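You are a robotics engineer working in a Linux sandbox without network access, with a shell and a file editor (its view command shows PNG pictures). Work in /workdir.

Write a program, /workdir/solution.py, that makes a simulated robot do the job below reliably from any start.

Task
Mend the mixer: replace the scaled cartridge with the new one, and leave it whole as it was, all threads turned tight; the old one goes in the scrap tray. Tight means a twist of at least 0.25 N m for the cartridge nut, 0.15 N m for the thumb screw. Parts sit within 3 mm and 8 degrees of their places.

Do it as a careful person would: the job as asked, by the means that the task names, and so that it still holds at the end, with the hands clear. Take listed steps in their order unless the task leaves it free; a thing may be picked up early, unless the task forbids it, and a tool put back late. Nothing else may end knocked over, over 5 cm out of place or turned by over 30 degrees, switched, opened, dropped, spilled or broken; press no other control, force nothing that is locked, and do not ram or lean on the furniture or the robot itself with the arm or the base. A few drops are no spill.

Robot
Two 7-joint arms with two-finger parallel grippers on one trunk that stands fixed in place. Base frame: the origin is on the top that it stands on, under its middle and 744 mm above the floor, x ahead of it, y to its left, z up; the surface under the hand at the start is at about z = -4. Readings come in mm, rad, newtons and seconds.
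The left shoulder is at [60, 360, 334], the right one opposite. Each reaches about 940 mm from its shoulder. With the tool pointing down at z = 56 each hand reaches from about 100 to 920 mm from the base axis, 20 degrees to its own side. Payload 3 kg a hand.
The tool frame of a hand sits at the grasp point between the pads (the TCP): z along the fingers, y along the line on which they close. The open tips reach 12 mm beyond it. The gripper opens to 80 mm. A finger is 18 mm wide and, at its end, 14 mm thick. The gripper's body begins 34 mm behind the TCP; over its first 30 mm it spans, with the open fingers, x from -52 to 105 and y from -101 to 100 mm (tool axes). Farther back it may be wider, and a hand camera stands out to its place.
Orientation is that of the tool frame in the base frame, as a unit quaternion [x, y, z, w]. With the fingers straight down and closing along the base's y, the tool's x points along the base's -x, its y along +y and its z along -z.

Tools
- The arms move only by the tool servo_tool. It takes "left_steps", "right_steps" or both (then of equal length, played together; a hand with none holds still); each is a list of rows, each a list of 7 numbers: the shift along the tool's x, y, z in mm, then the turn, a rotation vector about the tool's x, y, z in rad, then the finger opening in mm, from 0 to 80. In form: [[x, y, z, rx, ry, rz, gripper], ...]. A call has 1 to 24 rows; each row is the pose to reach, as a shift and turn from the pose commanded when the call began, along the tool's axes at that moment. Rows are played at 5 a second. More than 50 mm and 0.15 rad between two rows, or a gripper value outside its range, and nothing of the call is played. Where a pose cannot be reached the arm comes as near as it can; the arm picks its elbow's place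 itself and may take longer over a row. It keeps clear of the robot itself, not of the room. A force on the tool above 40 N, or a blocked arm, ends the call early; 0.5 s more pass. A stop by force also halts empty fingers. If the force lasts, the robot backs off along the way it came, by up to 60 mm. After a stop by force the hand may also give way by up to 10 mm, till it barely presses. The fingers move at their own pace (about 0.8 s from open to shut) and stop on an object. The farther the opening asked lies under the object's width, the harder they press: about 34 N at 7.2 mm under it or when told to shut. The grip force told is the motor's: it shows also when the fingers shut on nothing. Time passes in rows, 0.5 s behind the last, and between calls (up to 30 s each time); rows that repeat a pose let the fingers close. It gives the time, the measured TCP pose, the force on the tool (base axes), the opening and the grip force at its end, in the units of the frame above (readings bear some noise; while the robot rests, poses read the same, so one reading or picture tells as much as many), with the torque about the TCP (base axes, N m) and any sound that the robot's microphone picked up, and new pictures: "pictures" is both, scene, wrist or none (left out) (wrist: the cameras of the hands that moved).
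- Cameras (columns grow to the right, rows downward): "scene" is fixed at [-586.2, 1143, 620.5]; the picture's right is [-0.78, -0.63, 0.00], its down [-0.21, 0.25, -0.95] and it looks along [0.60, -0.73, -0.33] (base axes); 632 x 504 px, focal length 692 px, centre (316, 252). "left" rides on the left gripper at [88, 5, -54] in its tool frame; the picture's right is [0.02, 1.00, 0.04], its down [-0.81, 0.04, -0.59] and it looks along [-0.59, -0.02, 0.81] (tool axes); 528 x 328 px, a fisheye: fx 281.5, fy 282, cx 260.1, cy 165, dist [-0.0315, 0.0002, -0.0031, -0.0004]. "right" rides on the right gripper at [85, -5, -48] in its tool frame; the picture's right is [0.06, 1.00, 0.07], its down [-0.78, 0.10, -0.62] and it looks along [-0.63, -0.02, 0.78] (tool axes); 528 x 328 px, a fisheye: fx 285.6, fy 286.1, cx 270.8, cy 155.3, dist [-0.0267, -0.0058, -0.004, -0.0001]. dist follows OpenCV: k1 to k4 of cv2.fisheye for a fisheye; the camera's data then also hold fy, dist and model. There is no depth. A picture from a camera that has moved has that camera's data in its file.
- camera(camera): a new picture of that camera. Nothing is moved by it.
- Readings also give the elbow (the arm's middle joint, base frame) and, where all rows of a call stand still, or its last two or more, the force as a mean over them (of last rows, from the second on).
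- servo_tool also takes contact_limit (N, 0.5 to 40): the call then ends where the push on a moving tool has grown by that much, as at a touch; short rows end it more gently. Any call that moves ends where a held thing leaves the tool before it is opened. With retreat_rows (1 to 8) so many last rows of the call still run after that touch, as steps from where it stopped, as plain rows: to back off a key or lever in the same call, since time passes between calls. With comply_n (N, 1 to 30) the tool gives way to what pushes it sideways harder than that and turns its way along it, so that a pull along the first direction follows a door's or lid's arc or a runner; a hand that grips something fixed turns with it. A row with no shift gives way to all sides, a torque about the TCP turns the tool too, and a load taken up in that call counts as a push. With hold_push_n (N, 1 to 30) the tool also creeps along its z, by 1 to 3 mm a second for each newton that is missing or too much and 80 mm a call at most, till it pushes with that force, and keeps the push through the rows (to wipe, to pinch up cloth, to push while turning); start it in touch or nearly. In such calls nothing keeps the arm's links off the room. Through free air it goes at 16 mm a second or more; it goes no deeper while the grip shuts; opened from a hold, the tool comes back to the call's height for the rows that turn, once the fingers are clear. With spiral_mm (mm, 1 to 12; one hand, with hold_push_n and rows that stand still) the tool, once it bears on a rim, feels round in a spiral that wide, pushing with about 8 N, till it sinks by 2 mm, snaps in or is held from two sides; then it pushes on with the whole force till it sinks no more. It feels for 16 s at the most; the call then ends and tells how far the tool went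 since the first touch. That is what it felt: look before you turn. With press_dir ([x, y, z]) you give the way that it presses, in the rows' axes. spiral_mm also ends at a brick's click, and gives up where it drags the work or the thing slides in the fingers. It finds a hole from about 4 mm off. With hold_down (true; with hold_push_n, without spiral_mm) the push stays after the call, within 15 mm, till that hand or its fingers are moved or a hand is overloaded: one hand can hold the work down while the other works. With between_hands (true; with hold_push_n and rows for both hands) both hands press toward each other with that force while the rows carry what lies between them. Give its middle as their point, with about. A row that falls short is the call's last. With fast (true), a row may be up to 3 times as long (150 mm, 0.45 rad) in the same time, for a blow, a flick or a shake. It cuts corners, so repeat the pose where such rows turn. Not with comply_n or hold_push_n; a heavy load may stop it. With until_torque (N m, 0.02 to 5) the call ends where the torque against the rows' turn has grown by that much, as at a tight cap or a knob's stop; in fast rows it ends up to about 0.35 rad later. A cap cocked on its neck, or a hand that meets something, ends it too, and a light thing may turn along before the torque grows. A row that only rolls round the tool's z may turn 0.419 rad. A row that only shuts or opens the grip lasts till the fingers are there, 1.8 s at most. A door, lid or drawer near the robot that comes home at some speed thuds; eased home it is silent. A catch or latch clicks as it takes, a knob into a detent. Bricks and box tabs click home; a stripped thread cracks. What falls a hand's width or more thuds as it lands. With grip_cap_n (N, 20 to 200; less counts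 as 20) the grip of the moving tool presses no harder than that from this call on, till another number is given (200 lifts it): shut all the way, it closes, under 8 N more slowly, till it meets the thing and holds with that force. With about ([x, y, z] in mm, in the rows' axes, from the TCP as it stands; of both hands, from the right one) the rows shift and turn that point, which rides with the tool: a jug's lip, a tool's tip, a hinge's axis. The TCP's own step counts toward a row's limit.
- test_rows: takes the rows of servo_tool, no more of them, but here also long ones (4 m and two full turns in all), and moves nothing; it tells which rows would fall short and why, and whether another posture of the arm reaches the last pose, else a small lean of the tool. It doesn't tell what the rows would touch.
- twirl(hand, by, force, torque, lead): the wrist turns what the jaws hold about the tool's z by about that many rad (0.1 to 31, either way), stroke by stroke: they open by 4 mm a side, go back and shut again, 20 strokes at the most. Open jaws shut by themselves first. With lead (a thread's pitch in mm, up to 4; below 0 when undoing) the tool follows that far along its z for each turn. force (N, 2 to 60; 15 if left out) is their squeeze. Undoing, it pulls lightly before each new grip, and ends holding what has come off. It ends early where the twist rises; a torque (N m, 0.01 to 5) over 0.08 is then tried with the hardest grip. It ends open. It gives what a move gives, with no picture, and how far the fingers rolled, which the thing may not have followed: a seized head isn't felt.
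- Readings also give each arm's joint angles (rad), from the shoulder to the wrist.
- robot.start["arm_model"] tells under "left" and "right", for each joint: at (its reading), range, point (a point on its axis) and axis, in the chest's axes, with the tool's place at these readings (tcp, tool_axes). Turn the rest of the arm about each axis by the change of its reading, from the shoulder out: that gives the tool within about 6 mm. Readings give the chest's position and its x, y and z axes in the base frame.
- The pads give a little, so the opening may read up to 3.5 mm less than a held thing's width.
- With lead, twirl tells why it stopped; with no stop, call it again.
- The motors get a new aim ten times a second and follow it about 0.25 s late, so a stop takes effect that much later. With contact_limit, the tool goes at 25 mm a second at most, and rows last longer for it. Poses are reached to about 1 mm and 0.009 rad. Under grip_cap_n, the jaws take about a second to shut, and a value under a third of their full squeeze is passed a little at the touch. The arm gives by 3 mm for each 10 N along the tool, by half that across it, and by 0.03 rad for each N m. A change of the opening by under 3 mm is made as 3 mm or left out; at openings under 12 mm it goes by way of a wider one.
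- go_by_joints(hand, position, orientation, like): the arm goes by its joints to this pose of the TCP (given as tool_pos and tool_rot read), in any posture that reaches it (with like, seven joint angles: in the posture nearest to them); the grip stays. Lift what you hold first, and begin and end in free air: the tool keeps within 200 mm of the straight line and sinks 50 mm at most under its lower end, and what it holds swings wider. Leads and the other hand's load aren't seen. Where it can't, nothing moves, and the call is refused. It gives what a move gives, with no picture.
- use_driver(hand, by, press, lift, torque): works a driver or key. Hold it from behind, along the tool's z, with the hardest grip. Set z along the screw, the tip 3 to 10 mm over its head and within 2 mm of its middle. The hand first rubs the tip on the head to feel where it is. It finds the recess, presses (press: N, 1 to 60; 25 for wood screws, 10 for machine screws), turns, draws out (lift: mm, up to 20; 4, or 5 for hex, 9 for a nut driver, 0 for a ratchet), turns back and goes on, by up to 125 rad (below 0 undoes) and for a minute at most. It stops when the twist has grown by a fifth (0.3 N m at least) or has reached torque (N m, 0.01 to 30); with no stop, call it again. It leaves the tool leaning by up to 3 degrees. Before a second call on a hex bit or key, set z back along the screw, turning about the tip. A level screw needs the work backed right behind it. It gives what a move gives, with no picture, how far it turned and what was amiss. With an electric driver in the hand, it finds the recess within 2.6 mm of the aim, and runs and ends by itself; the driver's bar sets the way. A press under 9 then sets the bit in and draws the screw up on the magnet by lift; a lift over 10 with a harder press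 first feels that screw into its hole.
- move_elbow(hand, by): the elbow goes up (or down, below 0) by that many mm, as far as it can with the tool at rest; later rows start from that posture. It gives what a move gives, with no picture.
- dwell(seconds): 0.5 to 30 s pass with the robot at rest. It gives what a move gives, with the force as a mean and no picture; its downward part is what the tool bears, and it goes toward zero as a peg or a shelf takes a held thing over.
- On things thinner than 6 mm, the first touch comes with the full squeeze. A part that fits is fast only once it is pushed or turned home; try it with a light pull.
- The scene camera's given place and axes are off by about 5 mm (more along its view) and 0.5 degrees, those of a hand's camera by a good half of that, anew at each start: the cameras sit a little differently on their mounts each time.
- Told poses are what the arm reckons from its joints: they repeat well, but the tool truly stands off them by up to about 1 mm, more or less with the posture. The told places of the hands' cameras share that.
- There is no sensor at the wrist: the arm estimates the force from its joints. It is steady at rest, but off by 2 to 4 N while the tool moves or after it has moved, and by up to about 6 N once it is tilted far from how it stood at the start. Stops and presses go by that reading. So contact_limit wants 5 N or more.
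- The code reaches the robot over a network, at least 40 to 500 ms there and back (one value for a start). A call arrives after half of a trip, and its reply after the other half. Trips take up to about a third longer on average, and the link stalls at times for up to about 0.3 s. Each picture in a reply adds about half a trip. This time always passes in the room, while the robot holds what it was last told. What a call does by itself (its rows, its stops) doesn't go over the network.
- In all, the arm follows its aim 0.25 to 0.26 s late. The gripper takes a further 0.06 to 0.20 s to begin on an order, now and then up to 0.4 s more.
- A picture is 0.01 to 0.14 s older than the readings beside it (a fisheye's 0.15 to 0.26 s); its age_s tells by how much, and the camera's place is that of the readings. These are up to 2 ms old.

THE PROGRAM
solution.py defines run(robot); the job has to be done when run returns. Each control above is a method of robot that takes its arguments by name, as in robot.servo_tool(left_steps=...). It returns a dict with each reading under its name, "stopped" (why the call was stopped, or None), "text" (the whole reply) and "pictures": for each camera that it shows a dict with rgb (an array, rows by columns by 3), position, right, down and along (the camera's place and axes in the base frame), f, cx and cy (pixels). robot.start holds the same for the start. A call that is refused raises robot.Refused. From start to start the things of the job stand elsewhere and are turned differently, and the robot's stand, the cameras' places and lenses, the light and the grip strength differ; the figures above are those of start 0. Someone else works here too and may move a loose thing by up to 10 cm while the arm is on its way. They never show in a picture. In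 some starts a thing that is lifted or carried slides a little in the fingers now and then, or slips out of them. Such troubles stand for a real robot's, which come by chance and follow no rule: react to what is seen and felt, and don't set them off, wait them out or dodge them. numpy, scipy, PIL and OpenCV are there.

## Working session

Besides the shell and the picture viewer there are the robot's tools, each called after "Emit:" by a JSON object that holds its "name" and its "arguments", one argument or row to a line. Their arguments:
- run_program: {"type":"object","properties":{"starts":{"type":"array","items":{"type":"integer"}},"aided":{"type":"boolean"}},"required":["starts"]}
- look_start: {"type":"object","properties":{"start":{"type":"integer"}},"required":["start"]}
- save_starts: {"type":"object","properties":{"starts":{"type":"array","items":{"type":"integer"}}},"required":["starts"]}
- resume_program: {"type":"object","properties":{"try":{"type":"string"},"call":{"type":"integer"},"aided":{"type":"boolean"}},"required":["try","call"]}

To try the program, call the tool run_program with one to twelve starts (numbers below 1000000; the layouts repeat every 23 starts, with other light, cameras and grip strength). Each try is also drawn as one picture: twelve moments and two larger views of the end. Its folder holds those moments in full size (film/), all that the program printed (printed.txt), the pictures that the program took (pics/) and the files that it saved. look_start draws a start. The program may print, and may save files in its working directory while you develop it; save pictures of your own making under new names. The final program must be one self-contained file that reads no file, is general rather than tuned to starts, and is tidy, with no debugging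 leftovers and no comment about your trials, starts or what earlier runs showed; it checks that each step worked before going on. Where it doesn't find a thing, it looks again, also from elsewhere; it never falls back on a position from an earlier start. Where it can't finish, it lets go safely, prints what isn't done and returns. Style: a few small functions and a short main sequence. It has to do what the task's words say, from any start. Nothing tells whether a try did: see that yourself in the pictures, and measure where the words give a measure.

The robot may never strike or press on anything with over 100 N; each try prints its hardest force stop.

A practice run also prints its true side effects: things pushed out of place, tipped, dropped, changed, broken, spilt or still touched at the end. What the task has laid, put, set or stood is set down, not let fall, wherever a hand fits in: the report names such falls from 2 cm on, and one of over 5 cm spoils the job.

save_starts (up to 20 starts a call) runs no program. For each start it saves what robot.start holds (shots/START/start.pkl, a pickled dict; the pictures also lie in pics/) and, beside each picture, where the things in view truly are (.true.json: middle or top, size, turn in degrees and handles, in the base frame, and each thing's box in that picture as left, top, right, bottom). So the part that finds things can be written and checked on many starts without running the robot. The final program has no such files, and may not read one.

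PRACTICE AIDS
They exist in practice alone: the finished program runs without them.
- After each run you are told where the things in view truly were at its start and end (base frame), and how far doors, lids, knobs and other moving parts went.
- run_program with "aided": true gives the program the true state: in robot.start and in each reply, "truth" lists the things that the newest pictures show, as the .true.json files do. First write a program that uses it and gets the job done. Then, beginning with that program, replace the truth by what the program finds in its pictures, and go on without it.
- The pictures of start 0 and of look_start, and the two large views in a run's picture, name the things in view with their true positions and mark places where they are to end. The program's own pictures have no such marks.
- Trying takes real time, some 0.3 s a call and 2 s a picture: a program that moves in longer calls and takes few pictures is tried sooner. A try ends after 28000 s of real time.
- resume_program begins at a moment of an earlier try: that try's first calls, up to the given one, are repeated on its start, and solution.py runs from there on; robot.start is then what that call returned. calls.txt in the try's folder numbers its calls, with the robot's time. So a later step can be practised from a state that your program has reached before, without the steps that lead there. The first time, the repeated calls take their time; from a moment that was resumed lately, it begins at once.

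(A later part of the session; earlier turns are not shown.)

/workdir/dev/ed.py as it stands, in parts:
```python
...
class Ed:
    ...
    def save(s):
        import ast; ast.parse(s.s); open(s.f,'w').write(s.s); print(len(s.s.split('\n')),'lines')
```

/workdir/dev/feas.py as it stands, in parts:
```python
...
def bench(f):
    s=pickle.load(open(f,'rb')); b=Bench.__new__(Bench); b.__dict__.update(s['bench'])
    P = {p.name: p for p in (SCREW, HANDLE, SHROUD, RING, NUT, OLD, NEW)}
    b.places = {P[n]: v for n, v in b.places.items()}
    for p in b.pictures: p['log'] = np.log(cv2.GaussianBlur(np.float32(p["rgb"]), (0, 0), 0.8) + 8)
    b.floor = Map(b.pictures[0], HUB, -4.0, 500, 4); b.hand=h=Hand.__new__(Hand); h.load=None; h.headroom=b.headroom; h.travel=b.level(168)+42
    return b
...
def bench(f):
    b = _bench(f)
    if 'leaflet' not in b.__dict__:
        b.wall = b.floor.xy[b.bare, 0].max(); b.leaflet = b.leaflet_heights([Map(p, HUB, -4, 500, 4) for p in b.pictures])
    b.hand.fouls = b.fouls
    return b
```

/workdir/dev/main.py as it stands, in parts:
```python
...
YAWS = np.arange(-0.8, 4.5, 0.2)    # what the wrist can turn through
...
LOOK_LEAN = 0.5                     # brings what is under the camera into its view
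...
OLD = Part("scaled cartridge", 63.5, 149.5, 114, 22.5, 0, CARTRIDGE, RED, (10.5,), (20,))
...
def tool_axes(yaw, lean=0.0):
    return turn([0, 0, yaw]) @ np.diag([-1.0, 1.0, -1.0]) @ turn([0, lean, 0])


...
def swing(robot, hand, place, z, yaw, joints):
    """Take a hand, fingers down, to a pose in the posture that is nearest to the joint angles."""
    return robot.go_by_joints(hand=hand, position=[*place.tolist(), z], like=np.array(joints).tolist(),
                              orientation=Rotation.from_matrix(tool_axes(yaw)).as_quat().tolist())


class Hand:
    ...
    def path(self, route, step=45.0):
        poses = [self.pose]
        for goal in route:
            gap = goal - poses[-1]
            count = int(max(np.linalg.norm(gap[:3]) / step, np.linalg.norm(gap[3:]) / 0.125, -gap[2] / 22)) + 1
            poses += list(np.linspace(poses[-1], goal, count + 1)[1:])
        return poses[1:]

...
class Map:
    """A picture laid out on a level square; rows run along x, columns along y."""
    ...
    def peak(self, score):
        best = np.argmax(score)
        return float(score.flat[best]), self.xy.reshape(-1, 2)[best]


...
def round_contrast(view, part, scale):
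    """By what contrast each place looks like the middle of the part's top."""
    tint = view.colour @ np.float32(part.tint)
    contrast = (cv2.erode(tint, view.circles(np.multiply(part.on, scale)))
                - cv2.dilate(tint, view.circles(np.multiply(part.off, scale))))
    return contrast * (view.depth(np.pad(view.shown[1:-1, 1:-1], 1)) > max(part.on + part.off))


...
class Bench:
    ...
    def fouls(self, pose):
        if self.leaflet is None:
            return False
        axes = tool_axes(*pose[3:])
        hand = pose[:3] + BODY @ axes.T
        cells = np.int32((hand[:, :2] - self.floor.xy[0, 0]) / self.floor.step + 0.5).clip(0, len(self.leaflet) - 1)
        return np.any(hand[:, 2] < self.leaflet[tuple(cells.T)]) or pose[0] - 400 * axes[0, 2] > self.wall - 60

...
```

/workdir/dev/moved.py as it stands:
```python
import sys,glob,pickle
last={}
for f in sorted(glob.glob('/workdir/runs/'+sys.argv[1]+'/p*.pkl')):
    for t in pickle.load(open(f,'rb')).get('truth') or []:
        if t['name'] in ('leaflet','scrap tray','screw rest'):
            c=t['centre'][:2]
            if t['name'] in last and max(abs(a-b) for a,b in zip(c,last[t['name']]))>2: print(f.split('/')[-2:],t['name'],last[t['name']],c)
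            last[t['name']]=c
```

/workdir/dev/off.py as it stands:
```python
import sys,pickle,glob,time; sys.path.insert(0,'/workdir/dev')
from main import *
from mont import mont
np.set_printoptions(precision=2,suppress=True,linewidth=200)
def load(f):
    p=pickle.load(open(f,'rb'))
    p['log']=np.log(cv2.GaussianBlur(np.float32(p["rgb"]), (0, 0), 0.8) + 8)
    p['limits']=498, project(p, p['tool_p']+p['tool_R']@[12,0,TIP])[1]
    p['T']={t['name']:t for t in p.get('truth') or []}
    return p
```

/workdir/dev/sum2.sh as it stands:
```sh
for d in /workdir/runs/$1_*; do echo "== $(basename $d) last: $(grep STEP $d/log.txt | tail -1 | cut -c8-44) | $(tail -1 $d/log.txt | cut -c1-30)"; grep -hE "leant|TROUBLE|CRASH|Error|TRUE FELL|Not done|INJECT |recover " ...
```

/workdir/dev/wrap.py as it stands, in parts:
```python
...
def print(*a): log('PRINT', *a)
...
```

```bash
cd /workdir/dev && W=130 N=14 bash sum2.sh 078; for d in ../runs/078_*; do python3 moved.py $(basename $d); done
```

```text
== 078_start308 last: STEP 4 withdraw handle call 182 |   275  END
 216 approach SLIP [233.0 74.4 164.5 2.65 0.00] open 0.0  <handle>
 237 shut_on the fingers did not find the part [172.9 92.0 151.3 2.65 0.00] open 0.0 
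 244 shut_on the fingers did not find the part [172.9 92.0 137.0 2.65 0.00] open 14.4  <handle>
 262 shut_on the fingers did not find the part [172.9 92.0 137.0 2.65 0.00] open 14.7  <handle>
 275 PRINT Not done: take_off handle, take_off shroud, take_off limiter ring, unscrew cartridge nut, take_off cartridge nut, scrap
== 078_start312 last: STEP 11 withdraw cartridge nut call 4 |   636  END
 404 INJECT new cartridge row 16 of 18 at [175.8 -4.89 191.5]
 410 approach SLIP [175.2 -5.40 184.0 1.46 -0.01] open 0.0  <new cartridge>
 471 refit it does not go on [197.5 -0.90 169.1 2.00 -0.01] open 34.5  <cartridge nut>
 509 lower SLIP [175.4 -4.60 154.8 1.99 0.00] open 9.0  <cartridge nut>
 544  = cartridge nut [476.0, -341.0, 5.0] yaw -69.0 tilt 0 [-4.0, 14.0]
 580 approach SLIP [193.4 6.40 191.6 1.98 -0.02] open 8.1  <cartridge nut>
 615  = cartridge nut [642.0, 24.0, 14.0] yaw 102.0 tilt 88 [-11.0, 39.0]
 630 approach stopped in row 14 (right hand): the force on the tool passed its limit at 62 N ( [589.4 19.4 141.0 3.20 0.50] open 8 <cartridge nut>
 634 approach stopped in row 9 (right hand): the force on the tool passed its limit at 46 N (t [590.0 18.9 143.7 3.20 0.50] open 8 <cartridge nut>
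 636 PRINT Not done: refit cartridge nut, tighten cartridge nut, refit limiter ring, refit shroud, refit handle, tighten thumb scr
== 078_start313 last: STEP 5 withdraw shroud call 196 |   294  END
 229 INJECT shroud row 14 of 19 at [237.1 9.7 38.6]
 237 approach SLIP [288.2 -40.7 38.6 2.00 -0.00] open 0.0  <shroud>
 250 feel stopped in row 1 (right hand): the force on the tool passed its limit at 80 N (t [134.8 108.4 128.4 2.00 0.00] open 21.8
 264 shut_on the fingers did not find the part [135.4 109.2 116.1 2.00 0.00] open 33.9  <shroud>
 294 PRINT Not done: take_off shroud, take_off limiter ring, unscrew cartridge nut, take_off cartridge nut, scrap scaled cartridge
== 078_start314 last: STEP 11 withdraw cartridge nut call 8 |   960  END
 347 INJECT scaled cartridge row 11 of 16 at [197.7 5.60 121.5]
 352 approach SLIP [199.8 -12.8 99.2 2.52 -0.55] open 0.0  <scaled cartridge>
 395  = scaled cartridge [70.0, -10.0, 10.0] yaw 137.0 tilt 90 [-15.0, 35.0]
 499 approach no way to reach it [299.9 19.4 329.9 2.00 0.00] open 51.6  <scaled cartridge>
 509 approach no way to reach it [299.9 20.2 330.9 2.00 0.00] open 79.5  <scaled cartridge>
 519 approach no way to reach it [300.1 20.0 330.4 2.00 0.00] open 79.5  <scaled cartridge>
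 529 approach no way to reach it [299.9 19.9 330.3 2.00 -0.00] open 79.5  <scaled cartridge>
 562 INJECT new cartridge row 10 of 24 at [224.9 246.1 100.8]
 566 approach SLIP [221.1 232.0 100.4 2.14 -0.00] open 0.0  <new cartridge>
 607  = new cartridge [232.0, 260.0, 37.0] yaw -36.0 tilt 0 [-8.0, 82.0]
 672 INJECT cartridge nut row 14 of 17 at [187.3 107.7 188.1]
 678 approach SLIP [188.1 107.5 180.9 2.00 -0.00] open 0.0  <cartridge nut>
 716  = cartridge nut [208.0, 59.0, 22.0] yaw 36.0 tilt 90 [-3.0, 47.0]
 778 approach no way to reach it [252.2 37.0 142.2 -0.40 0.50] open 35.7  <cartridge nut>
== 078_start315 last: STEP 14 withdraw shroud call 1071 |  1697  END
 255 INJECT shroud row 17 of 20 at [324.0 -68.0 35.2]
 263 approach SLIP [324.1 -67.9 25.7 2.01 0.00] open 0.0  <shroud>
 318  = shroud [298.0, -39.0, 4.0] yaw -104.0 tilt 0 [-9.0, 17.0]
 474 INJECT scaled cartridge row 8 of 17 at [164.5 30.8 176.6]
 480 approach SLIP [157.5 -1.50 143.1 2.60 -0.65] open 0.0  <scaled cartridge>
 535  = scaled cartridge [165.0, 33.0, 48.0] yaw -108.0 tilt 0 [2.0, 94.0]
 650 INJECT new cartridge row 8 of 24 at [109.3 138.7 177.0]
 656 approach SLIP [152.5 91.7 191.2 1.60 0.00] open 0.0  <new cartridge>
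 708  = new cartridge [181.0, 295.0, 10.0] yaw -120.0 tilt 90 [-13.0, 32.0]
 821 straddle the fingers met something [195.5 287.9 25.0 2.62 -0.42] open 39.9  <new cartridge>
 956 set_down it does not come to rest where it should [384.0 -156.0 44.6 2.00 1.15] open 23.9  <new cartridge>
 1020  = new cartridge [372.0, -169.0, 10.0] yaw -154.0 tilt 90 [-15.0, 35.0]
 1173 INJECT cartridge nut row 16 of 18 at [177.4 93.4 190.6]
 1180 approach SLIP [176.9 93.0 182.9 2.00 0.00] open 0.0  <cartridge nut>
== 078_start316 last: STEP 16 scrap scaled cartridge call 5 |   861  END
 331 INJECT cartridge nut row 14 of 23 at [278.1 -55.7 49.5]
 337 approach SLIP [322.5 -112.2 50.5 2.00 0.00] open 0.0  <cartridge nut>
 376  = cartridge nut [274.0, -41.0, 0.0] yaw -5.0 tilt 0 [-8.0, 9.0]
== 078_start317 last: STEP 16 scrap scaled cartridge call 5 |   934  END
== 078_start318 last: STEP 10 withdraw new cartridge call 2 |   977  END
 212 INJECT shroud row 14 of 19 at [262.8 5.62 46.7]
 219 approach SLIP [307.8 -52.0 38.6 2.00 0.00] open 0.0  <shroud>
 262  = shroud [256.0, 17.0, 6.0] yaw -103.0 tilt 0 [-5.0, 18.0]
 390 approach SLIP [167.5 64.9 173.6 2.77 -0.65] open 0.0  <scaled cartridge>
 432  = scaled cartridge [105.0, 15.0, 12.0] yaw -13.0 tilt 90 [-9.0, 33.0]
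 504 approach no way to reach it [300.3 19.8 330.3 2.00 -0.00] open 36.9 row 15, 16, 17, 18, 19 (row 15: the arm would meet the ro <scaled cartridge>
 583 approach no way to reach it [300.2 19.8 330.1 2.00 -0.00] open 37.2 row 15, 16, 17, 18, 19 (row 15: the arm would meet the ro <scaled cartridge>
 661 approach no way to reach it [299.8 19.8 330.4 2.00 0.00] open 37.4 row 15, 16, 17, 18, 19 (row 15: the arm would meet the rob <scaled cartridge>
 739 approach no way to reach it [300.4 20.0 330.2 2.00 -0.00] open 37.0 row 15, 16, 17, 18, 19 (row 15: the arm would meet the ro <scaled cartridge>
 770 INJECT new cartridge row 11 of 22 at [191.9 199.8 170.7]
 775 approach SLIP [190.1 190.9 188.9 1.79 -0.00] open 0.0  <new cartridge>
 814  = new cartridge [163.0, 350.0, 12.0] yaw -36.0 tilt 90 [-5.0, 29.0]
 840 approach no way to reach it [300.1 19.9 330.0 2.00 -0.00] open 80.0 row 8, 9, 10, 11, 12, 13, 14, 15, 16, 17 (row 8: the arm  <new cartridge>
 881 approach no way to reach it [300.2 19.4 329.9 2.00 -0.00] open 80.0 row 8, 9, 10, 11, 12, 13, 14, 15, 16, 17 (row 8: the arm  <new cartridge>
== 078_start319 last: STEP 10 withdraw new cartridge call 1 |  3007  END
 301 INJECT shroud row 15 of 20 at [309.9 207.2 41.4]
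 310 approach SLIP [392.1 216.1 41.5 2.00 -0.00] open 0.0  <shroud>
 365  = shroud [301.0, 203.0, 9.0] yaw -86.0 tilt 0 [-2.0, 21.0]
 644 INJECT new cartridge row 11 of 13 at [440.0 156.0 84.2]
 650 approach SLIP [440.1 156.0 74.3 2.00 0.00] open 0.0  <new cartridge>
 704  = new cartridge [387.0, 188.0, 15.0] yaw 55.0 tilt 90 [-7.0, 36.0]
 891  = new cartridge [457.0, 168.0, 14.0] yaw 102.0 tilt 90 [-6.0, 34.0]
 1004  = new cartridge [452.0, 143.0, 14.0] yaw 44.0 tilt 90 [-6.0, 34.0]
 1116  = new cartridge [453.0, 144.0, 14.0] yaw 45.0 tilt 90 [-6.0, 34.0]
 1229  = new cartridge [453.0, 143.0, 14.0] yaw 45.0 tilt 90 [-6.0, 34.0]
 1289 fetch it cannot be taken up [440.0 156.4 65.7 2.34 -0.00] open 48.6  <new cartridge>
 1343  = new cartridge [453.0, 144.0, 14.0] yaw 44.0 tilt 90 [-6.0, 34.0]
 1455  = new cartridge [453.0, 142.0, 14.0] yaw 44.0 tilt 90 [-6.0, 34.0]
 1568  = new cartridge [454.0, 143.0, 14.0] yaw 45.0 tilt 90 [-6.0, 34.0]
== 078_start320 last: STEP 16 scrap scaled cartridge call 1 |  1692  END
 228 INJECT shroud row 17 of 19 at [324.0 -8.0 37.3]
 236 approach SLIP [324.0 -9.1 28.4 2.00 0.00] open 0.0  <shroud>
 278  = shroud [329.0, -6.0, 5.0] yaw -85.0 tilt 0 [-6.0, 16.0]
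 378 approach SLIP [304.9 -50.5 50.6 2.00 -0.01] open 0.0  <cartridge nut>
 420  = cartridge nut [271.0, -8.0, 3.0] yaw 14.0 tilt 0 [-6.0, 11.0]
 443 approach SLIP [146.7 59.3 136.5 2.40 -0.48] open 0.0  <scaled cartridge>
 485  = scaled cartridge [87.0, 26.0, 10.0] yaw 101.0 tilt 90 [-11.0, 31.0]
 570 INJECT scaled cartridge row 11 of 24 at [267.8 16.4 48.9]
 575 approach SLIP [297.8 14.7 48.7 3.11 0.00] open 0.0  <scaled cartridge>
 618  = scaled cartridge [241.0, 19.0, 10.0] yaw 166.0 tilt 90 [-10.0, 29.0]
 654 shut_on the fingers did not find the part [272.8 -11.8 53.1 1.75 -0.48] open 0.0  <scaled cartridge>
 684 shut_on the fingers did not find the part [273.0 -12.6 53.1 1.75 -0.48] open 0.0  <scaled cartridge>
 716 shut_on the fingers did not find the part [273.2 -13.1 53.1 1.75 -0.48] open 0.0  <scaled cartridge>
 746 INJECT new cartridge row 12 of 17 at [141.7 157.0 185.6]
== 078_start321 last: STEP 16 scrap scaled cartridge call 1 |  1460  END
 348 INJECT scaled cartridge row 10 of 19 at [172.0 103.8 136.5]
 353 approach SLIP [171.3 83.0 102.2 2.00 -0.24] open 0.0  <scaled cartridge>
 398  = scaled cartridge [130.0, 75.0, 17.0] yaw -49.0 tilt 90 [-8.0, 42.0]
 518  = scaled cartridge [438.0, -9.0, 17.0] yaw 43.0 tilt 90 [-7.0, 40.0]
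 548 NOTE ['the right wrist leant on something, up to 14 N']
 635 INJECT new cartridge row 10 of 24 at [252.4 248.3 171.1]
 640 approach SLIP [245.7 244.1 189.9 2.23 -0.00] open 0.0  <new cartridge>
 678  = new cartridge [297.0, 346.0, 17.0] yaw 169.0 tilt 90 [-6.0, 39.0]
 802  = new cartridge [431.0, 28.0, 17.0] yaw -178.0 tilt 90 [-4.0, 38.0]
 852 NOTE ['the right forearm leant on something, up to 54 N']
 852 approach stopped in row 2 (right hand): the arm was blocked (forearm on something outside [438.5 10.8 95.8 3.33 0.85] open 21 <new cartridge>
 866 NOTE ['the right forearm leant on something, up to 44 N']
 867 NOTE ['the right forearm leant on something, up to 47 N']
 868 NOTE ['the right forearm leant on something, up to 23 N']
== 078_start322 last: STEP 14 withdraw shroud call 1063 |  1545  END
 266 INJECT shroud row 9 of 19 at [189.2 114.2 131.7]
 273 approach SLIP [209.3 94.2 89.9 2.00 0.00] open 0.0  <shroud>
 321 search it is not in sight [256.8 168.2 383.0 0.00 0.50] open 80.0 
 445 INJECT cartridge nut row 9 of 20 at [214.3 148.2 135.6]
 451 approach SLIP [239.3 142.3 92.0 2.00 0.00] open 0.0  <cartridge nut>
 497  = cartridge nut [378.0, 86.0, 5.0] yaw 141.0 tilt 180 [-4.0, 15.0]
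 520 INJECT scaled cartridge row 15 of 17 at [153.7 22.0 99.2]
 527 approach SLIP [154.8 13.0 99.3 2.69 -0.41] open 0.0  <scaled cartridge>
 583  = scaled cartridge [158.0, 27.0, 38.0] yaw -74.0 tilt 0 [-4.0, 80.0]
 669 approach no way to reach it [217.3 22.7 138.1 -0.00 0.50] open 37.4  <scaled cartridge>
 754 approach no way to reach it [214.3 24.2 138.1 -0.00 0.50] open 37.5  <scaled cartridge>
 840 approach no way to reach it [212.8 25.7 138.1 -0.00 0.50] open 38.2  <scaled cartridge>
 927 approach no way to reach it [221.8 22.7 138.1 -0.00 0.50] open 38.2  <scaled cartridge>
 1333  = shroud [434.0, 301.0, 21.0] yaw -115.0 tilt 90 [-6.0, 48.0]
['078_start315', 'p021_search.pkl'] screw rest [217.0, 347.0] [218.0, 350.0]
['078_start315', 'p036_again.pkl'] screw rest [218.0, 350.0] [224.0, 362.0]
['078_start318', 'p014_search.pkl'] scrap tray [148.0, -117.0] [146.0, -132.0]
```

```bash
cd /workdir/runs && sed -n '/STEP 4/,$p' 078_start313/log.txt | cut -c1-170 | head -30; echo; grep -B4 -A1 "passed its limit" 078_start320/log.txt | grep -v PRINT | cut -c1-190; echo; sed -n '/STEP 3/,$p' 078_start308/log.txt | cut -c1-150 | head -20
```

```text
  220  STEP 4 take_off shroud call 155
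  229     INJECT shroud row 14 of 19 at [237.1 9.7 38.6]
  237     STOP INJECTED: the held thing left the tool
  237     TROUBLE in approach the held thing left the tool [288.2 -40.7 38.6 2.00 -0.00] open 0.0 call 164 
  237  PRINT take_off shroud: the held thing left the tool
  237  recover shroud
  249     STOP stopped in row 24 (right hand): the force on the tool passed its limit at 80 N (the readings are from after the stop); t
  249    lower -> -3.82 
  250    STOP stopped in row 1 (right hand): the force on the tool passed its limit at 80 N (the readings are from after the stop); th
  250    TROUBLE in feel stopped in row 1 (right hand): the force on the tool passed its limit at 80 N (t [134.8 108.4 128.4 2.00 0.00] open 21.8 call 170 
  250  PRINT recover shroud: stopped in row 1 (right hand): the force on the tool passed its limit at 80 N (the readings are from after the stop); the commanded pose is n
  252      unwind 
  264     TROUBLE in shut_on the fingers did not find the part [135.4 109.2 116.1 2.00 0.00] open 33.9 call 177 
  264  PRINT take_off shroud: the fingers did not find the part
  264  recover shroud
  273     TROUBLE in shut_on the fingers did not find the part [135.4 109.2 116.1 2.00 0.00] open 33.9 call 183 
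  273  PRINT take_off shroud: the fingers did not find the part
  273  recover shroud
  282     TROUBLE in shut_on the fingers did not find the part [135.4 109.2 116.1 2.00 0.00] open 33.9 call 189 
  282  PRINT take_off shroud: the fingers did not find the part
  282  recover shroud
  291     TROUBLE in shut_on the fingers did not find the part [135.4 109.2 116.1 2.00 0.00] open 33.9 call 195 
  291  PRINT take_off shroud: the fingers did not find the part
  291  recover shroud
  292  STEP 5 withdraw shroud call 196
  294  PRINT Not done: take_off shroud, take_off limiter ring, unscrew cartridge nut, take_off cartridge nut, scrap scaled cartridge, refit new cartridge, refit cartridge
  294  END

    8  STEP 1 measure thumb screw call 5
   52     STOP stopped in row 13 (right hand): the force on the tool passed its limit at 40 N (the readings are from after the stop); t
   53    lower -> 18.00 
--
  236     STOP INJECTED: the held thing left the tool
  236     TROUBLE in approach the held thing left the tool [324.0 -9.1 28.4 2.00 0.00] open 0.0 call 166 
  236  recover shroud
  250     STOP stopped in row 2 (right hand): the force on the tool passed its limit at 88 N (the readings are from after the stop); th
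  250    lower -> -3.18 
--
 1115    find limiter ring, [424.0 128.0], 2.40
 1123      -> ([424.2 129.4], {}) 
 1123      TRUE [424.0, 129.0, -2.0] yaw -76.0 tilt 0 err [0.25 0.38]
 1146   lower -> 4.20 
 1155     STOP stopped in row 19 (right hand): the force on the tool passed its limit at 50 N (the readings are from after the stop); t
 1155    lower -> 0.53 

  205  STEP 3 take_off handle call 138
  216     STOP stopped in row 7 (right hand): the held thing left the tool; the commanded pose is now the measured one
  216     TROUBLE in approach the held thing left the tool [233.0 74.4 164.5 2.65 0.00] open 0.0 call 145 
  216  PRINT take_off handle: the held thing left the tool
  216  recover handle
  225    lower -> 22.09 
  226   feel -> 22.09 
  237     TROUBLE in shut_on the fingers did not find the part [172.9 92.0 151.3 2.65 0.00] open 0.0 call 158 
  237  PRINT recover handle: the fingers did not find the part
  244     TROUBLE in shut_on the fingers did not find the part [172.9 92.0 137.0 2.65 0.00] open 14.4 call 163 
  244  PRINT take_off handle: the fingers did not find the part
  244  recover handle
  253     TROUBLE in shut_on the fingers did not find the part [172.9 92.0 137.0 2.65 0.00] open 14.4 call 169 
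  253  PRINT take_off handle: the fingers did not find the part
  253  recover handle
  262     TROUBLE in shut_on the fingers did not find the part [172.9 92.0 137.0 2.65 0.00] open 14.7 call 175 
  262  PRINT take_off handle: the fingers did not find the part
  262  recover handle
  272     TROUBLE in shut_on the fingers did not find the part [172.9 92.0 137.0 2.65 0.00] open 14.7 call 181 
  272  PRINT take_off handle: the fingers did not find the part
```

View /workdir/runs/078_start308/film.png

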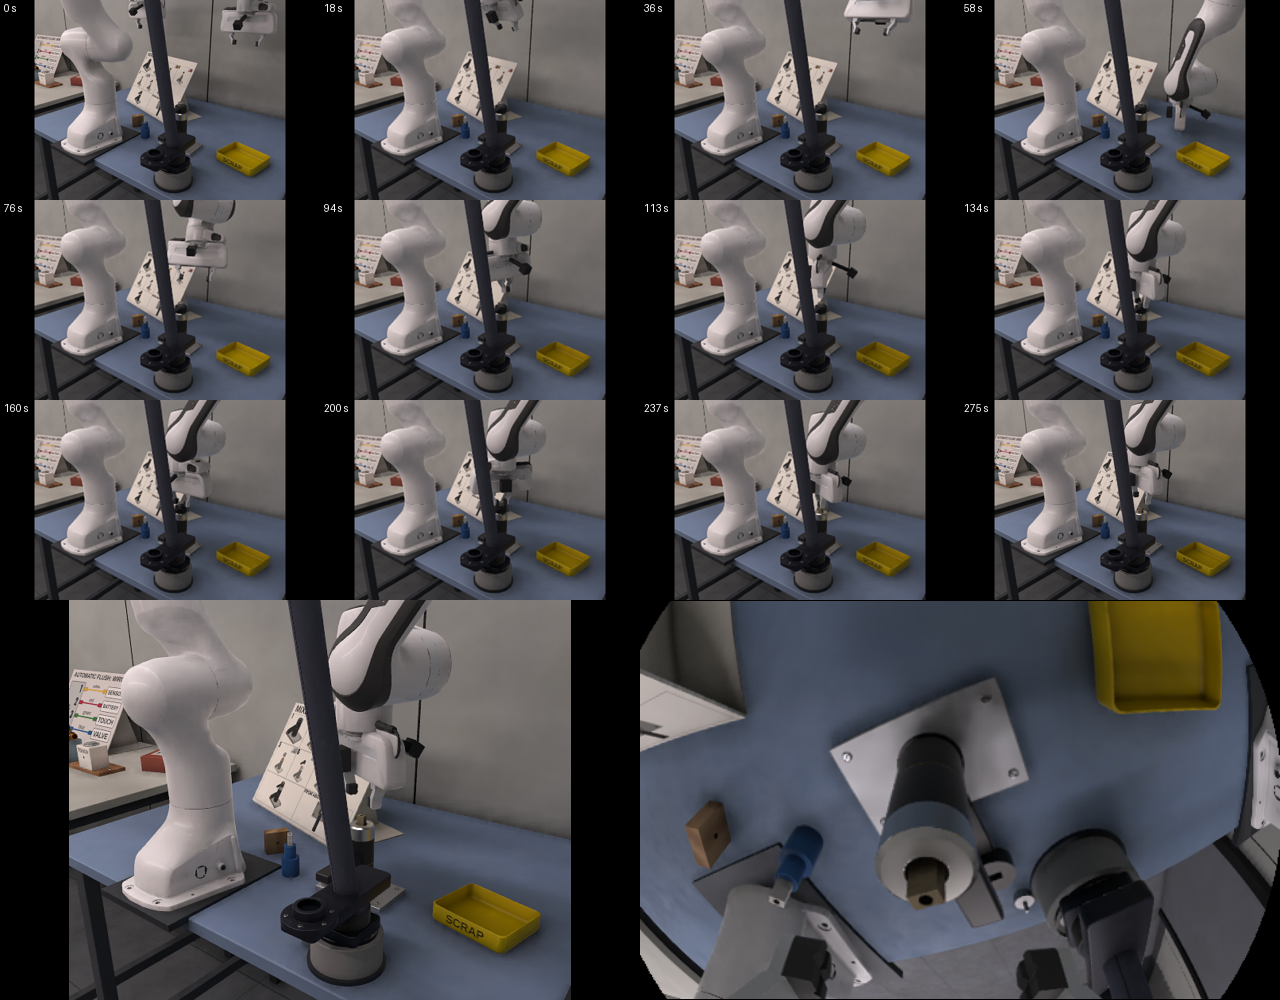

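```bash
cd /workdir/runs && f(){ sed -n "$2" 078_start$1/log.txt | grep -v -E "PRINT|bar_angle|STOP|ELBOW" | sed 's/  */ /g' | cut -c1-${4:-120} | head -${3:-30}; echo; }; f 312 '/INJECT/,/STEP 10/p'; f 319 '/^  704/,/^ 1010/p' 40; f 320 '/^  618/,/STEP 9/p' 22
```

```text
 404 INJECT new cartridge row 16 of 18 at [175.8 -4.89 191.5]
 410 TROUBLE in approach the held thing left the tool [175.2 -5.40 184.0 1.46 -0.01] open 0.0 call 294 
 410 recover new cartridge
 422 lower -> -0.53 
 423 feel -> -0.53 
 432 lower -> -3.23 
 432 feel -> -3.23 
 432 STEP 10 refit cartridge nut call 307

 704 FELL found [406.5 176.0]
 704 TRUE FELL new cartridge [387.0, 188.0, 15.0] yaw 55.0 tilt 90 [-7.0, 36.0]
 704 find new cartridge, [406.5 176.0], 81.91
 732 TRUE [387.0, 188.0, 15.0] yaw 55.0 tilt 90 err None
 732 search new cartridge
 766 FELL found [408.0 174.5]
 766 TRUE FELL new cartridge [387.0, 188.0, 15.0] yaw 55.0 tilt 90 [-7.0, 36.0]
 766 find new cartridge, [408.0 174.5], 81.91
 794 TRUE [387.0, 188.0, 15.0] yaw 55.0 tilt 90 err None
 794 stand_up new cartridge
 799 find_lying -> 2.57 
 809 RAISE [219.9, -235.1, 589.1] -> [157.9, -204.1, 604.0] [0.937, 0.346, 0.161]
 828 lower -> -0.05 
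 832 find new cartridge, [440.0 156.0], 81.91
 857 TRUE [457.0, 168.0, 14.0] yaw 102.0 tilt 90 err None
 857 search new cartridge
 891 FELL found [436.5 155.0]
 891 TRUE FELL new cartridge [457.0, 168.0, 14.0] yaw 102.0 tilt 90 [-6.0, 34.0]
 891 find new cartridge, [436.5 155.0], 81.91
 919 TRUE [457.0, 168.0, 14.0] yaw 102.0 tilt 90 err None
 919 stand_up new cartridge
 924 find_lying -> 0.21 
 947 lower -> 0.15 
 951 find new cartridge, [440.0 156.0], 81.91
 971 TRUE [452.0, 143.0, 14.0] yaw 44.0 tilt 90 err None
 971 search new cartridge
 1004 FELL found [441.0 155.0]
 1004 TRUE FELL new cartridge [452.0, 143.0, 14.0] yaw 44.0 tilt 90 [-6.0, 34.0]
 1004 find new cartridge, [441.0 155.0], 81.91
 1032 TRUE [452.0, 143.0, 14.0] yaw 44.0 tilt 90 err None
 1032 stand_up new cartridge
 1037 find_lying -> 5.45 
 1060 lower -> -0.25 
 1064 find new cartridge, [440.0 156.0], 81.91
 1083 TRUE [453.0, 144.0, 14.0] yaw 45.0 tilt 90 err None
 1083 search new cartridge
 1116 FELL found [441.0 155.0]
 1116 TRUE FELL new cartridge [453.0, 144.0, 14.0] yaw 45.0 tilt 90 [-6.0, 34.0]
 1116 find new cartridge, [441.0 155.0], 81.91
 1144 TRUE [453.0, 144.0, 14.0] yaw 45.0 tilt 90 err None

 618 FELL found [250.5 38.0]
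 618 TRUE FELL scaled cartridge [241.0, 19.0, 10.0] yaw 166.0 tilt 90 [-10.0, 29.0]
 624 find_tray -> [174.0 -85.0] 
 624 find scaled cartridge, [250.5 38.0], 74.23
 642 -> ([272.8 -11.8], {}) 
 642 TRUE [241.0, 19.0, 10.0] yaw 166.0 tilt 90 err [31.8 -30.8]
 654 TROUBLE in shut_on the fingers did not find the part [272.8 -11.8 53.1 1.75 -0.48] open 0.0 call 507 
 654 recover scaled cartridge
 656 unwind 
 666 find_tray -> [174.0 -85.0] 
 666 find scaled cartridge, [272.8 -11.8], 74.23
 672 -> ([273.0 -12.6], {}) 
 672 TRUE [241.0, 19.0, 10.0] yaw 166.0 tilt 90 err [32.0 -31.6]
 684 TROUBLE in shut_on the fingers did not find the part [273.0 -12.6 53.1 1.75 -0.48] open 0.0 call 533 
 684 recover scaled cartridge
 686 unwind 
 697 find_tray -> [174.0 -85.0] 
 697 find scaled cartridge, [273.0 -12.6], 74.23
 703 -> ([273.2 -13.1], {}) 
 703 TRUE [241.0, 19.0, 10.0] yaw 166.0 tilt 90 err [32.2 -32.1]
 716 TROUBLE in shut_on the fingers did not find the part [273.2 -13.1 53.1 1.75 -0.48] open 0.0 call 559 
 716 recover scaled cartridge
```

```bash
cd /workdir/runs && f(){ sed -n "$2" 078_start$1/log.txt | grep -v -E "PRINT|bar_angle|STOP" | sed 's/  */ /g' | cut -c1-${4:-120} | head -${3:-30}; echo; }; f 321 '/^  802/,/^  9[0-9][0-9]/p' 24 190; f 322 '/^  583/,/^  670/p' 14 200; f 314 '/^  395/,/^  510/p' 24 160
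```

```text
 802 FELL found [432.0 21.5]
 802 TRUE FELL new cartridge [431.0, 28.0, 17.0] yaw -178.0 tilt 90 [-4.0, 38.0]
 802 find new cartridge, [432.0 21.5], 86.06
 822 TRUE [431.0, 28.0, 17.0] yaw -178.0 tilt 90 err None
 822 stand_up new cartridge
 826 find_lying -> 1.57 
 852 NOTE ['the right forearm leant on something, up to 54 N']
 852 TROUBLE in approach stopped in row 2 (right hand): the arm was blocked (forearm on something outside [438.5 10.8 95.8 3.33 0.85] open 21.8 call 717 
 852 recover new cartridge
 852 unwind 
 866 NOTE ['the right forearm leant on something, up to 44 N']
 867 NOTE ['the right forearm leant on something, up to 47 N']
 867 lower -> 33.09 
 868 NOTE ['the right forearm leant on something, up to 23 N']
 869 NOTE ['the right forearm leant on something, up to 21 N']
 869 find new cartridge, [376.4 2.20], 86.06
 869 unwind 
 886 TRUE [423.0, -11.0, 17.0] yaw -91.0 tilt 90 err None
 886 search new cartridge
 908 FELL found [405.0 -17.5]

 583 FELL found [159.0 27.5]
 583 TRUE FELL scaled cartridge [158.0, 27.0, 38.0] yaw -74.0 tilt 0 [-4.0, 80.0]
 590 find_tray -> [162.0 -67.0] 
 590 find scaled cartridge, [159.0 27.5], 79.59
 606 TRUE [158.0, 27.0, 38.0] yaw -74.0 tilt 0 err None
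 606 search scaled cartridge
 647 FELL found [160.5 24.5]
 647 TRUE FELL scaled cartridge [158.0, 27.0, 38.0] yaw -74.0 tilt 0 [-4.0, 80.0]
 647 find scaled cartridge, [160.5 24.5], 79.59
 662 TRUE [158.0, 27.0, 38.0] yaw -74.0 tilt 0 err None
 662 stand_up scaled cartridge
 666 find_lying -> 3.98 
 669 TROUBLE in approach no way to reach it [217.3 22.7 138.1 -0.00 0.50] open 37.4 call 431 
 669 recover scaled cartridge

 395 FELL found [87.0 9.5]
 395 TRUE FELL scaled cartridge [70.0, -10.0, 10.0] yaw 137.0 tilt 90 [-15.0, 35.0]
 402 find_tray -> [210.0 -115.0] 
 402 find scaled cartridge, [87.0 9.5], 83.31
 416 TRUE [70.0, -10.0, 10.0] yaw 137.0 tilt 90 err None
 416 search scaled cartridge
 446 FELL found [93.0 3.50]
 446 TRUE FELL scaled cartridge [70.0, -10.0, 10.0] yaw 137.0 tilt 90 [-15.0, 35.0]
 446 find scaled cartridge, [93.0 3.50], 83.31
 458 TRUE [70.0, -10.0, 10.0] yaw 137.0 tilt 90 err None
 458 stand_up scaled cartridge
 461 find_lying -> 3.98 
 474 approach -> [94.2 17.5 12.5 0.84 0.00] tests 6
 491 lower -> 1.30 
 494 find scaled cartridge, [528.0 52.0], 83.31
 494 unwind 
 499 TROUBLE in approach no way to reach it [299.9 19.4 329.9 2.00 0.00] open 51.6 call 415 
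 499 recover scaled cartridge
 506 find_tray -> [210.0 -115.0] 
 506 find scaled cartridge, [528.0 52.0], 83.31
 506 unwind 
 509 TROUBLE in approach no way to reach it [299.9 20.2 330.9 2.00 0.00] open 79.5 call 425 
 509 recover scaled cartridge
 516 find_tray -> [210.0 -115.0] 
```

```bash
cd /workdir/dev && ls ../runs/078_start322/*.pkl | xargs -n1 basename | tr '\n' ' ' | cut -c1-900; echo; grep -n -E "ELBOW|RAISE" ../runs/078_start321/log.txt | cut -c1-150 | tail -5; cat > /tmp/d.py <<'E'
import sys; sys.path.insert(0,'/workdir/dev')
from off import *
from feas import bench
b=bench('/workdir/runs/078_start314/step09.st'); print(b.wall,b.places[OLD])
for up in (0,60,120):
    P=[np.array([*np.array([528,52,223+up]) - tool_axes(y, LOOK_LEAN) @ b.mount, y, LOOK_LEAN]) for y in YAWS[:-5:2]]
    print(''.join('#' if b.fouls(p) else '.' for p in P))
print(b.fouls(np.array([300,20,330,2,0])), [b.fouls(np.array([x,20,235,2,0])) for x in range(300,600,40)])
h=np.uint8(np.clip(b.leaflet,0,255))[::-1,::-1]
cv2.imwrite('/tmp/a.png',cv2.resize(h,None,fx=2,fy=2))
E
python3 /tmp/d.py; grep -A3 "^  494" ../runs/078_start314/log.txt | cut -c1-260 | head -8; cat mont.py
```

```text
p001_screw.pkl p002_screw.pkl p003_screw.pkl p004_screw.pkl p005_screw.pkl p006_screw.pkl p007_search.pkl p008_search.pkl p009_search.pkl p010_search.pkl p011_search.pkl p012_search.pkl p013_search.pkl p014_search.pkl p015_scaled.pkl p016_search.pkl p017_search.pkl p018_search.pkl p019_search.pkl p020_again.pkl p021_again.pkl p022_again.pkl p023_again.pkl p024_search.pkl p025_search.pkl p026_search.pkl p027_search.pkl p028_again.pkl p029_again.pkl p030_again.pkl p031_again.pkl p032_again.pkl p033_again.pkl p034_again.pkl p035_again.pkl p036_search.pkl p037_search.pkl p038_search.pkl p039_search.pkl p040_again.pkl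 p041_again.pkl p042_again.pkl p043_again.pkl p044_again.pkl p045_again.pkl p046_again.pkl p047_again.pkl p048_search.pkl p049_search.pkl p050_search.pkl p051_search.pkl p052_again.pkl p053_again.pkl p054_again.pkl p055_again.pkl p056_again.pkl p057_again.pkl p058_again.pkl p059_

61:  556       RAISE [244.9, -282.8, 591.8] -> [220.0, -251.9, 597.1] [0.497, 0.382, 0.227]
67:  603     ELBOW [19.0, -407.9, 654.2] [1.073, -0.443, 0.154, 2.719, -0.009, 0.897, -1.124]
87:  694      RAISE [218.1, -173.8, 551.0] -> [218.1, -173.8, 551.0] [0.74, 0.602, 0.387]
88:  696      RAISE [229.0, -163.0, 533.0] -> [229.0, -163.0, 533.0] [0.735, 0.679, 0.415]
95:  746        RAISE [219.9, -178.1, 553.1] -> [191.0, -162.0, 558.1] [0.922, 0.562, 0.183]
640.0 [528.  52.]
##########.
##########.
##########.
False [np.False_, np.False_, np.False_, np.False_, np.False_, np.False_, np.False_, np.False_]
  494    find scaled cartridge, [528.0 52.0], 83.31
  494      unwind 
  499      TROUBLE in approach no way to reach it [299.9 19.4 329.9 2.00 0.00] open 51.6 call 415 
  499  PRINT scrap scaled cartridge: no way to reach it
  499  recover scaled cartridge
import sys,pickle,numpy as np,cv2,glob
from PIL import Image
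def load(f):
    if f.endswith('.pkl'): return pickle.load(open(f,'rb'))['rgb']
    return np.array(Image.open(f).convert('RGB'))
def mont(ims,cols,out,scale=1,labels=None):
    ims=[cv2.resize(i,None,fx=scale,fy=scale,interpolation=cv2.INTER_CUBIC) for i in ims]
    if labels:
        for i,l in zip(ims,labels): cv2.putText(i,str(l),(3,14),0,0.45,(255,255,0),1)
    h=max(i.shape[0] for i in ims); w=max(i.shape[1] for i in ims)
    ims=[np.pad(i,((0,h-i.shape[0]),(0,w-i.shape[1]),(0,0))) for i in ims]
    while len(ims)%cols: ims.append(ims[0]*0)
    Image.fromarray(np.vstack([np.hstack(ims[i:i+cols]) for i in range(0,len(ims),cols)])).save(out)
if __name__=='__main__':
    cols=int(sys.argv[1]); sc=float(sys.argv[2]); fs=sys.argv[3:]
    crop=None
    if fs[0].startswith('c='): crop=list(map(int,fs[0][2:].split(','))); fs=fs[1:]
    ims=[load(f) for f in fs]
    if crop: ims=[np.ascontiguousarray(i[crop[1]:crop[3],crop[0]:crop[2]]) for i in ims]
    ims=[(255*(i/255.)**0.75).astype(np.uint8) for i in ims]
    mont(ims,cols,'/workdir/dev/m.png',sc,[f.split('/')[-1] for f in fs])
```

```bash
cd /workdir/dev && R=../runs/078_start322; python3 mont.py 2 0.9 $R/p021_again.pkl $R/p022_again.pkl $R/p023_again.pkl /tmp/a.png
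```

```text
(no output)
```

View /workdir/dev/m.png

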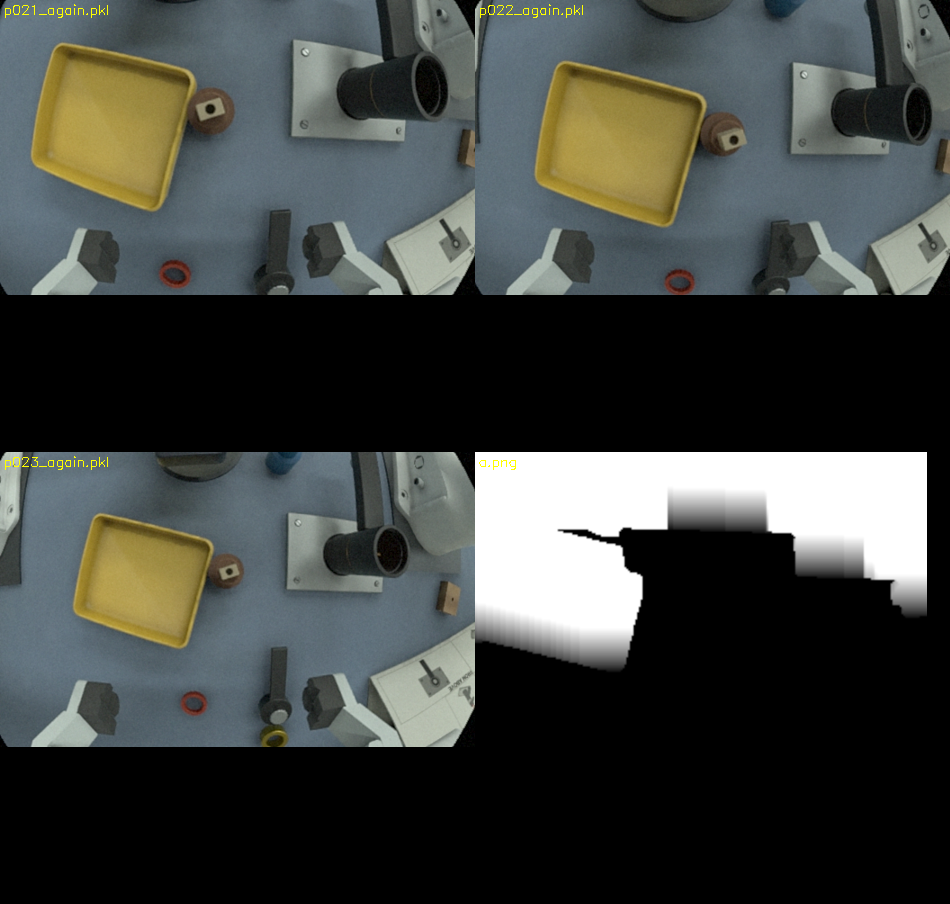

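```bash
cd /workdir/dev && cat > /tmp/t.py <<'E'
import sys; sys.path.insert(0,'/workdir/dev')
from off import *
T=[(1,-1,0),(1,-1.15,0.15),(1,-1.3,0.3),(1,-1.45,0.45)]
res={'stand':[], 'lie':[], 'nut':[]}
for f in sorted(glob.glob('/workdir/runs/0[67]*/p*_again.pkl')+glob.glob('/workdir/runs/07[68]*/p*_nut.pkl')):
    p=load(f)
    for name,kind in (('scaled cartridge',None),('cartridge nut','nut')):
        t=p['T'].get(name)
        if not t or t['centre'][2]>60 or np.linalg.norm(p['position'][:2]-t['centre'][:2])>(12 if t['tilt']<5 else 30) or p['position'][2]>300: continue
        k=kind or ('stand' if t['tilt']<5 else 'lie')
        sc=t['size'][2]/90 if k=='stand' else 1
        v=Map(p,t['centre'][:2],-5+86*sc,30,1)
        res[k].append((f.split('/')[-2][-3:]+f.split('/')[-1][:4],[v.peak(round_contrast(v,replace(OLD,tint=x),sc))[0] for x in T]))
for k,r in res.items():
    a=np.array([x[1] for x in r]); print(k,len(a)); print(np.percentile(a,[0,10,50,90,100],axis=0).T)
for n,x in res['stand'][::2][:24]: print(n,np.array(x))
E
python3 /tmp/t.py
```

```text
stand 18
[[ 0.   -0.    0.02  0.35  0.5 ]
 [ 0.07  0.09  0.12  0.28  0.44]
 [ 0.1   0.13  0.15  0.21  0.39]
 [ 0.01  0.08  0.13  0.15  0.34]]
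lie 290
[[ 0. -0. -0.  0.  0.]
 [ 0. -0. -0.  0.  0.]
 [ 0. -0. -0.  0.  0.]
 [ 0. -0. -0.  0.  0.]]
nut 324
[[ 0.    0.   -0.   -0.    0.33]
 [ 0.    0.   -0.   -0.    0.17]
 [ 0.    0.   -0.   -0.    0.03]
 [ 0.    0.   -0.   -0.    0.  ]]
313p013 [0.36 0.29 0.22 0.16]
317p024 [0.5  0.44 0.39 0.34]
315p017 [0.23 0.18 0.13 0.08]
320p099 [0.35 0.28 0.2  0.13]
322p021 [0.02 0.11 0.15 0.15]
322p031 [-0.    0.11  0.15  0.13]
322p043 [0.01 0.11 0.13 0.14]
322p052 [0.02 0.11 0.14 0.14]
322p064 [-0.    0.07  0.15  0.13]
```

```bash
cd /workdir && cat > solution.py <<'E'
from PIL import Image
def run(robot):
    print({k:robot.start[k] for k in ('right_joint angles','right_elbow','right_tool_pos')})
    Image.fromarray(robot.camera(camera='scene')['pictures']['scene']['rgb']).save('s.png')
E
```

```text
(no output)
```

Emit:
{"name": "resume_program", "arguments": {
  "try": "078_start321",
  "call": 717
}}

```text
start 321: the program ran to its end; ended at 852 s after 1 calls; force stops 0; side effects: mt new is still touched; picture: runs/079_start321/film.png
truly, at the start (base frame, mm): new cartridge middle [269.0, 258.0, 42.0], turned 175.0 degrees; mixer handle middle [143.0, 209.0, 146.0], turned -98.0 degrees; tap shroud middle [177.0, 204.0, 122.0], turned -98.0 degrees; thumb screw middle [177.0, 204.0, 155.0], turned -98.0 degrees; scrap top [165.0, -36.0, 3.0], turned -100.0 degrees; leaflet middle [430.0, 586.0, 122.0], turned -85.0 degrees; screw rest middle [177.0, 508.0, 9.0], turned -58.0 degrees
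truly, at the end (base frame, mm): new cartridge middle [437.0, 10.0, 84.0], turned 180.0 degrees; limiter ring middle [428.0, 192.0, 3.0], turned -98.0 degrees; mixer handle middle [326.0, 113.0, 9.0], turned -98.0 degrees; cartridge nut middle [479.0, 108.0, 9.0], turned -6.0 degrees; tap shroud middle [324.0, 12.0, 11.0], turned -98.0 degrees; thumb screw middle [360.0, 108.0, 18.0], turned -122.0 degrees; scrap tray middle [165.0, -36.0, 13.0], turned -100.0 degrees
{'right_joint angles': [1.834, 0.789, -0.759, 2.527, 0.567, -0.476, -2.536], 'right_elbow': [45.1, -88.1, 514.0], 'right_tool_pos': [438.4, 10.6, 95.7]}
```

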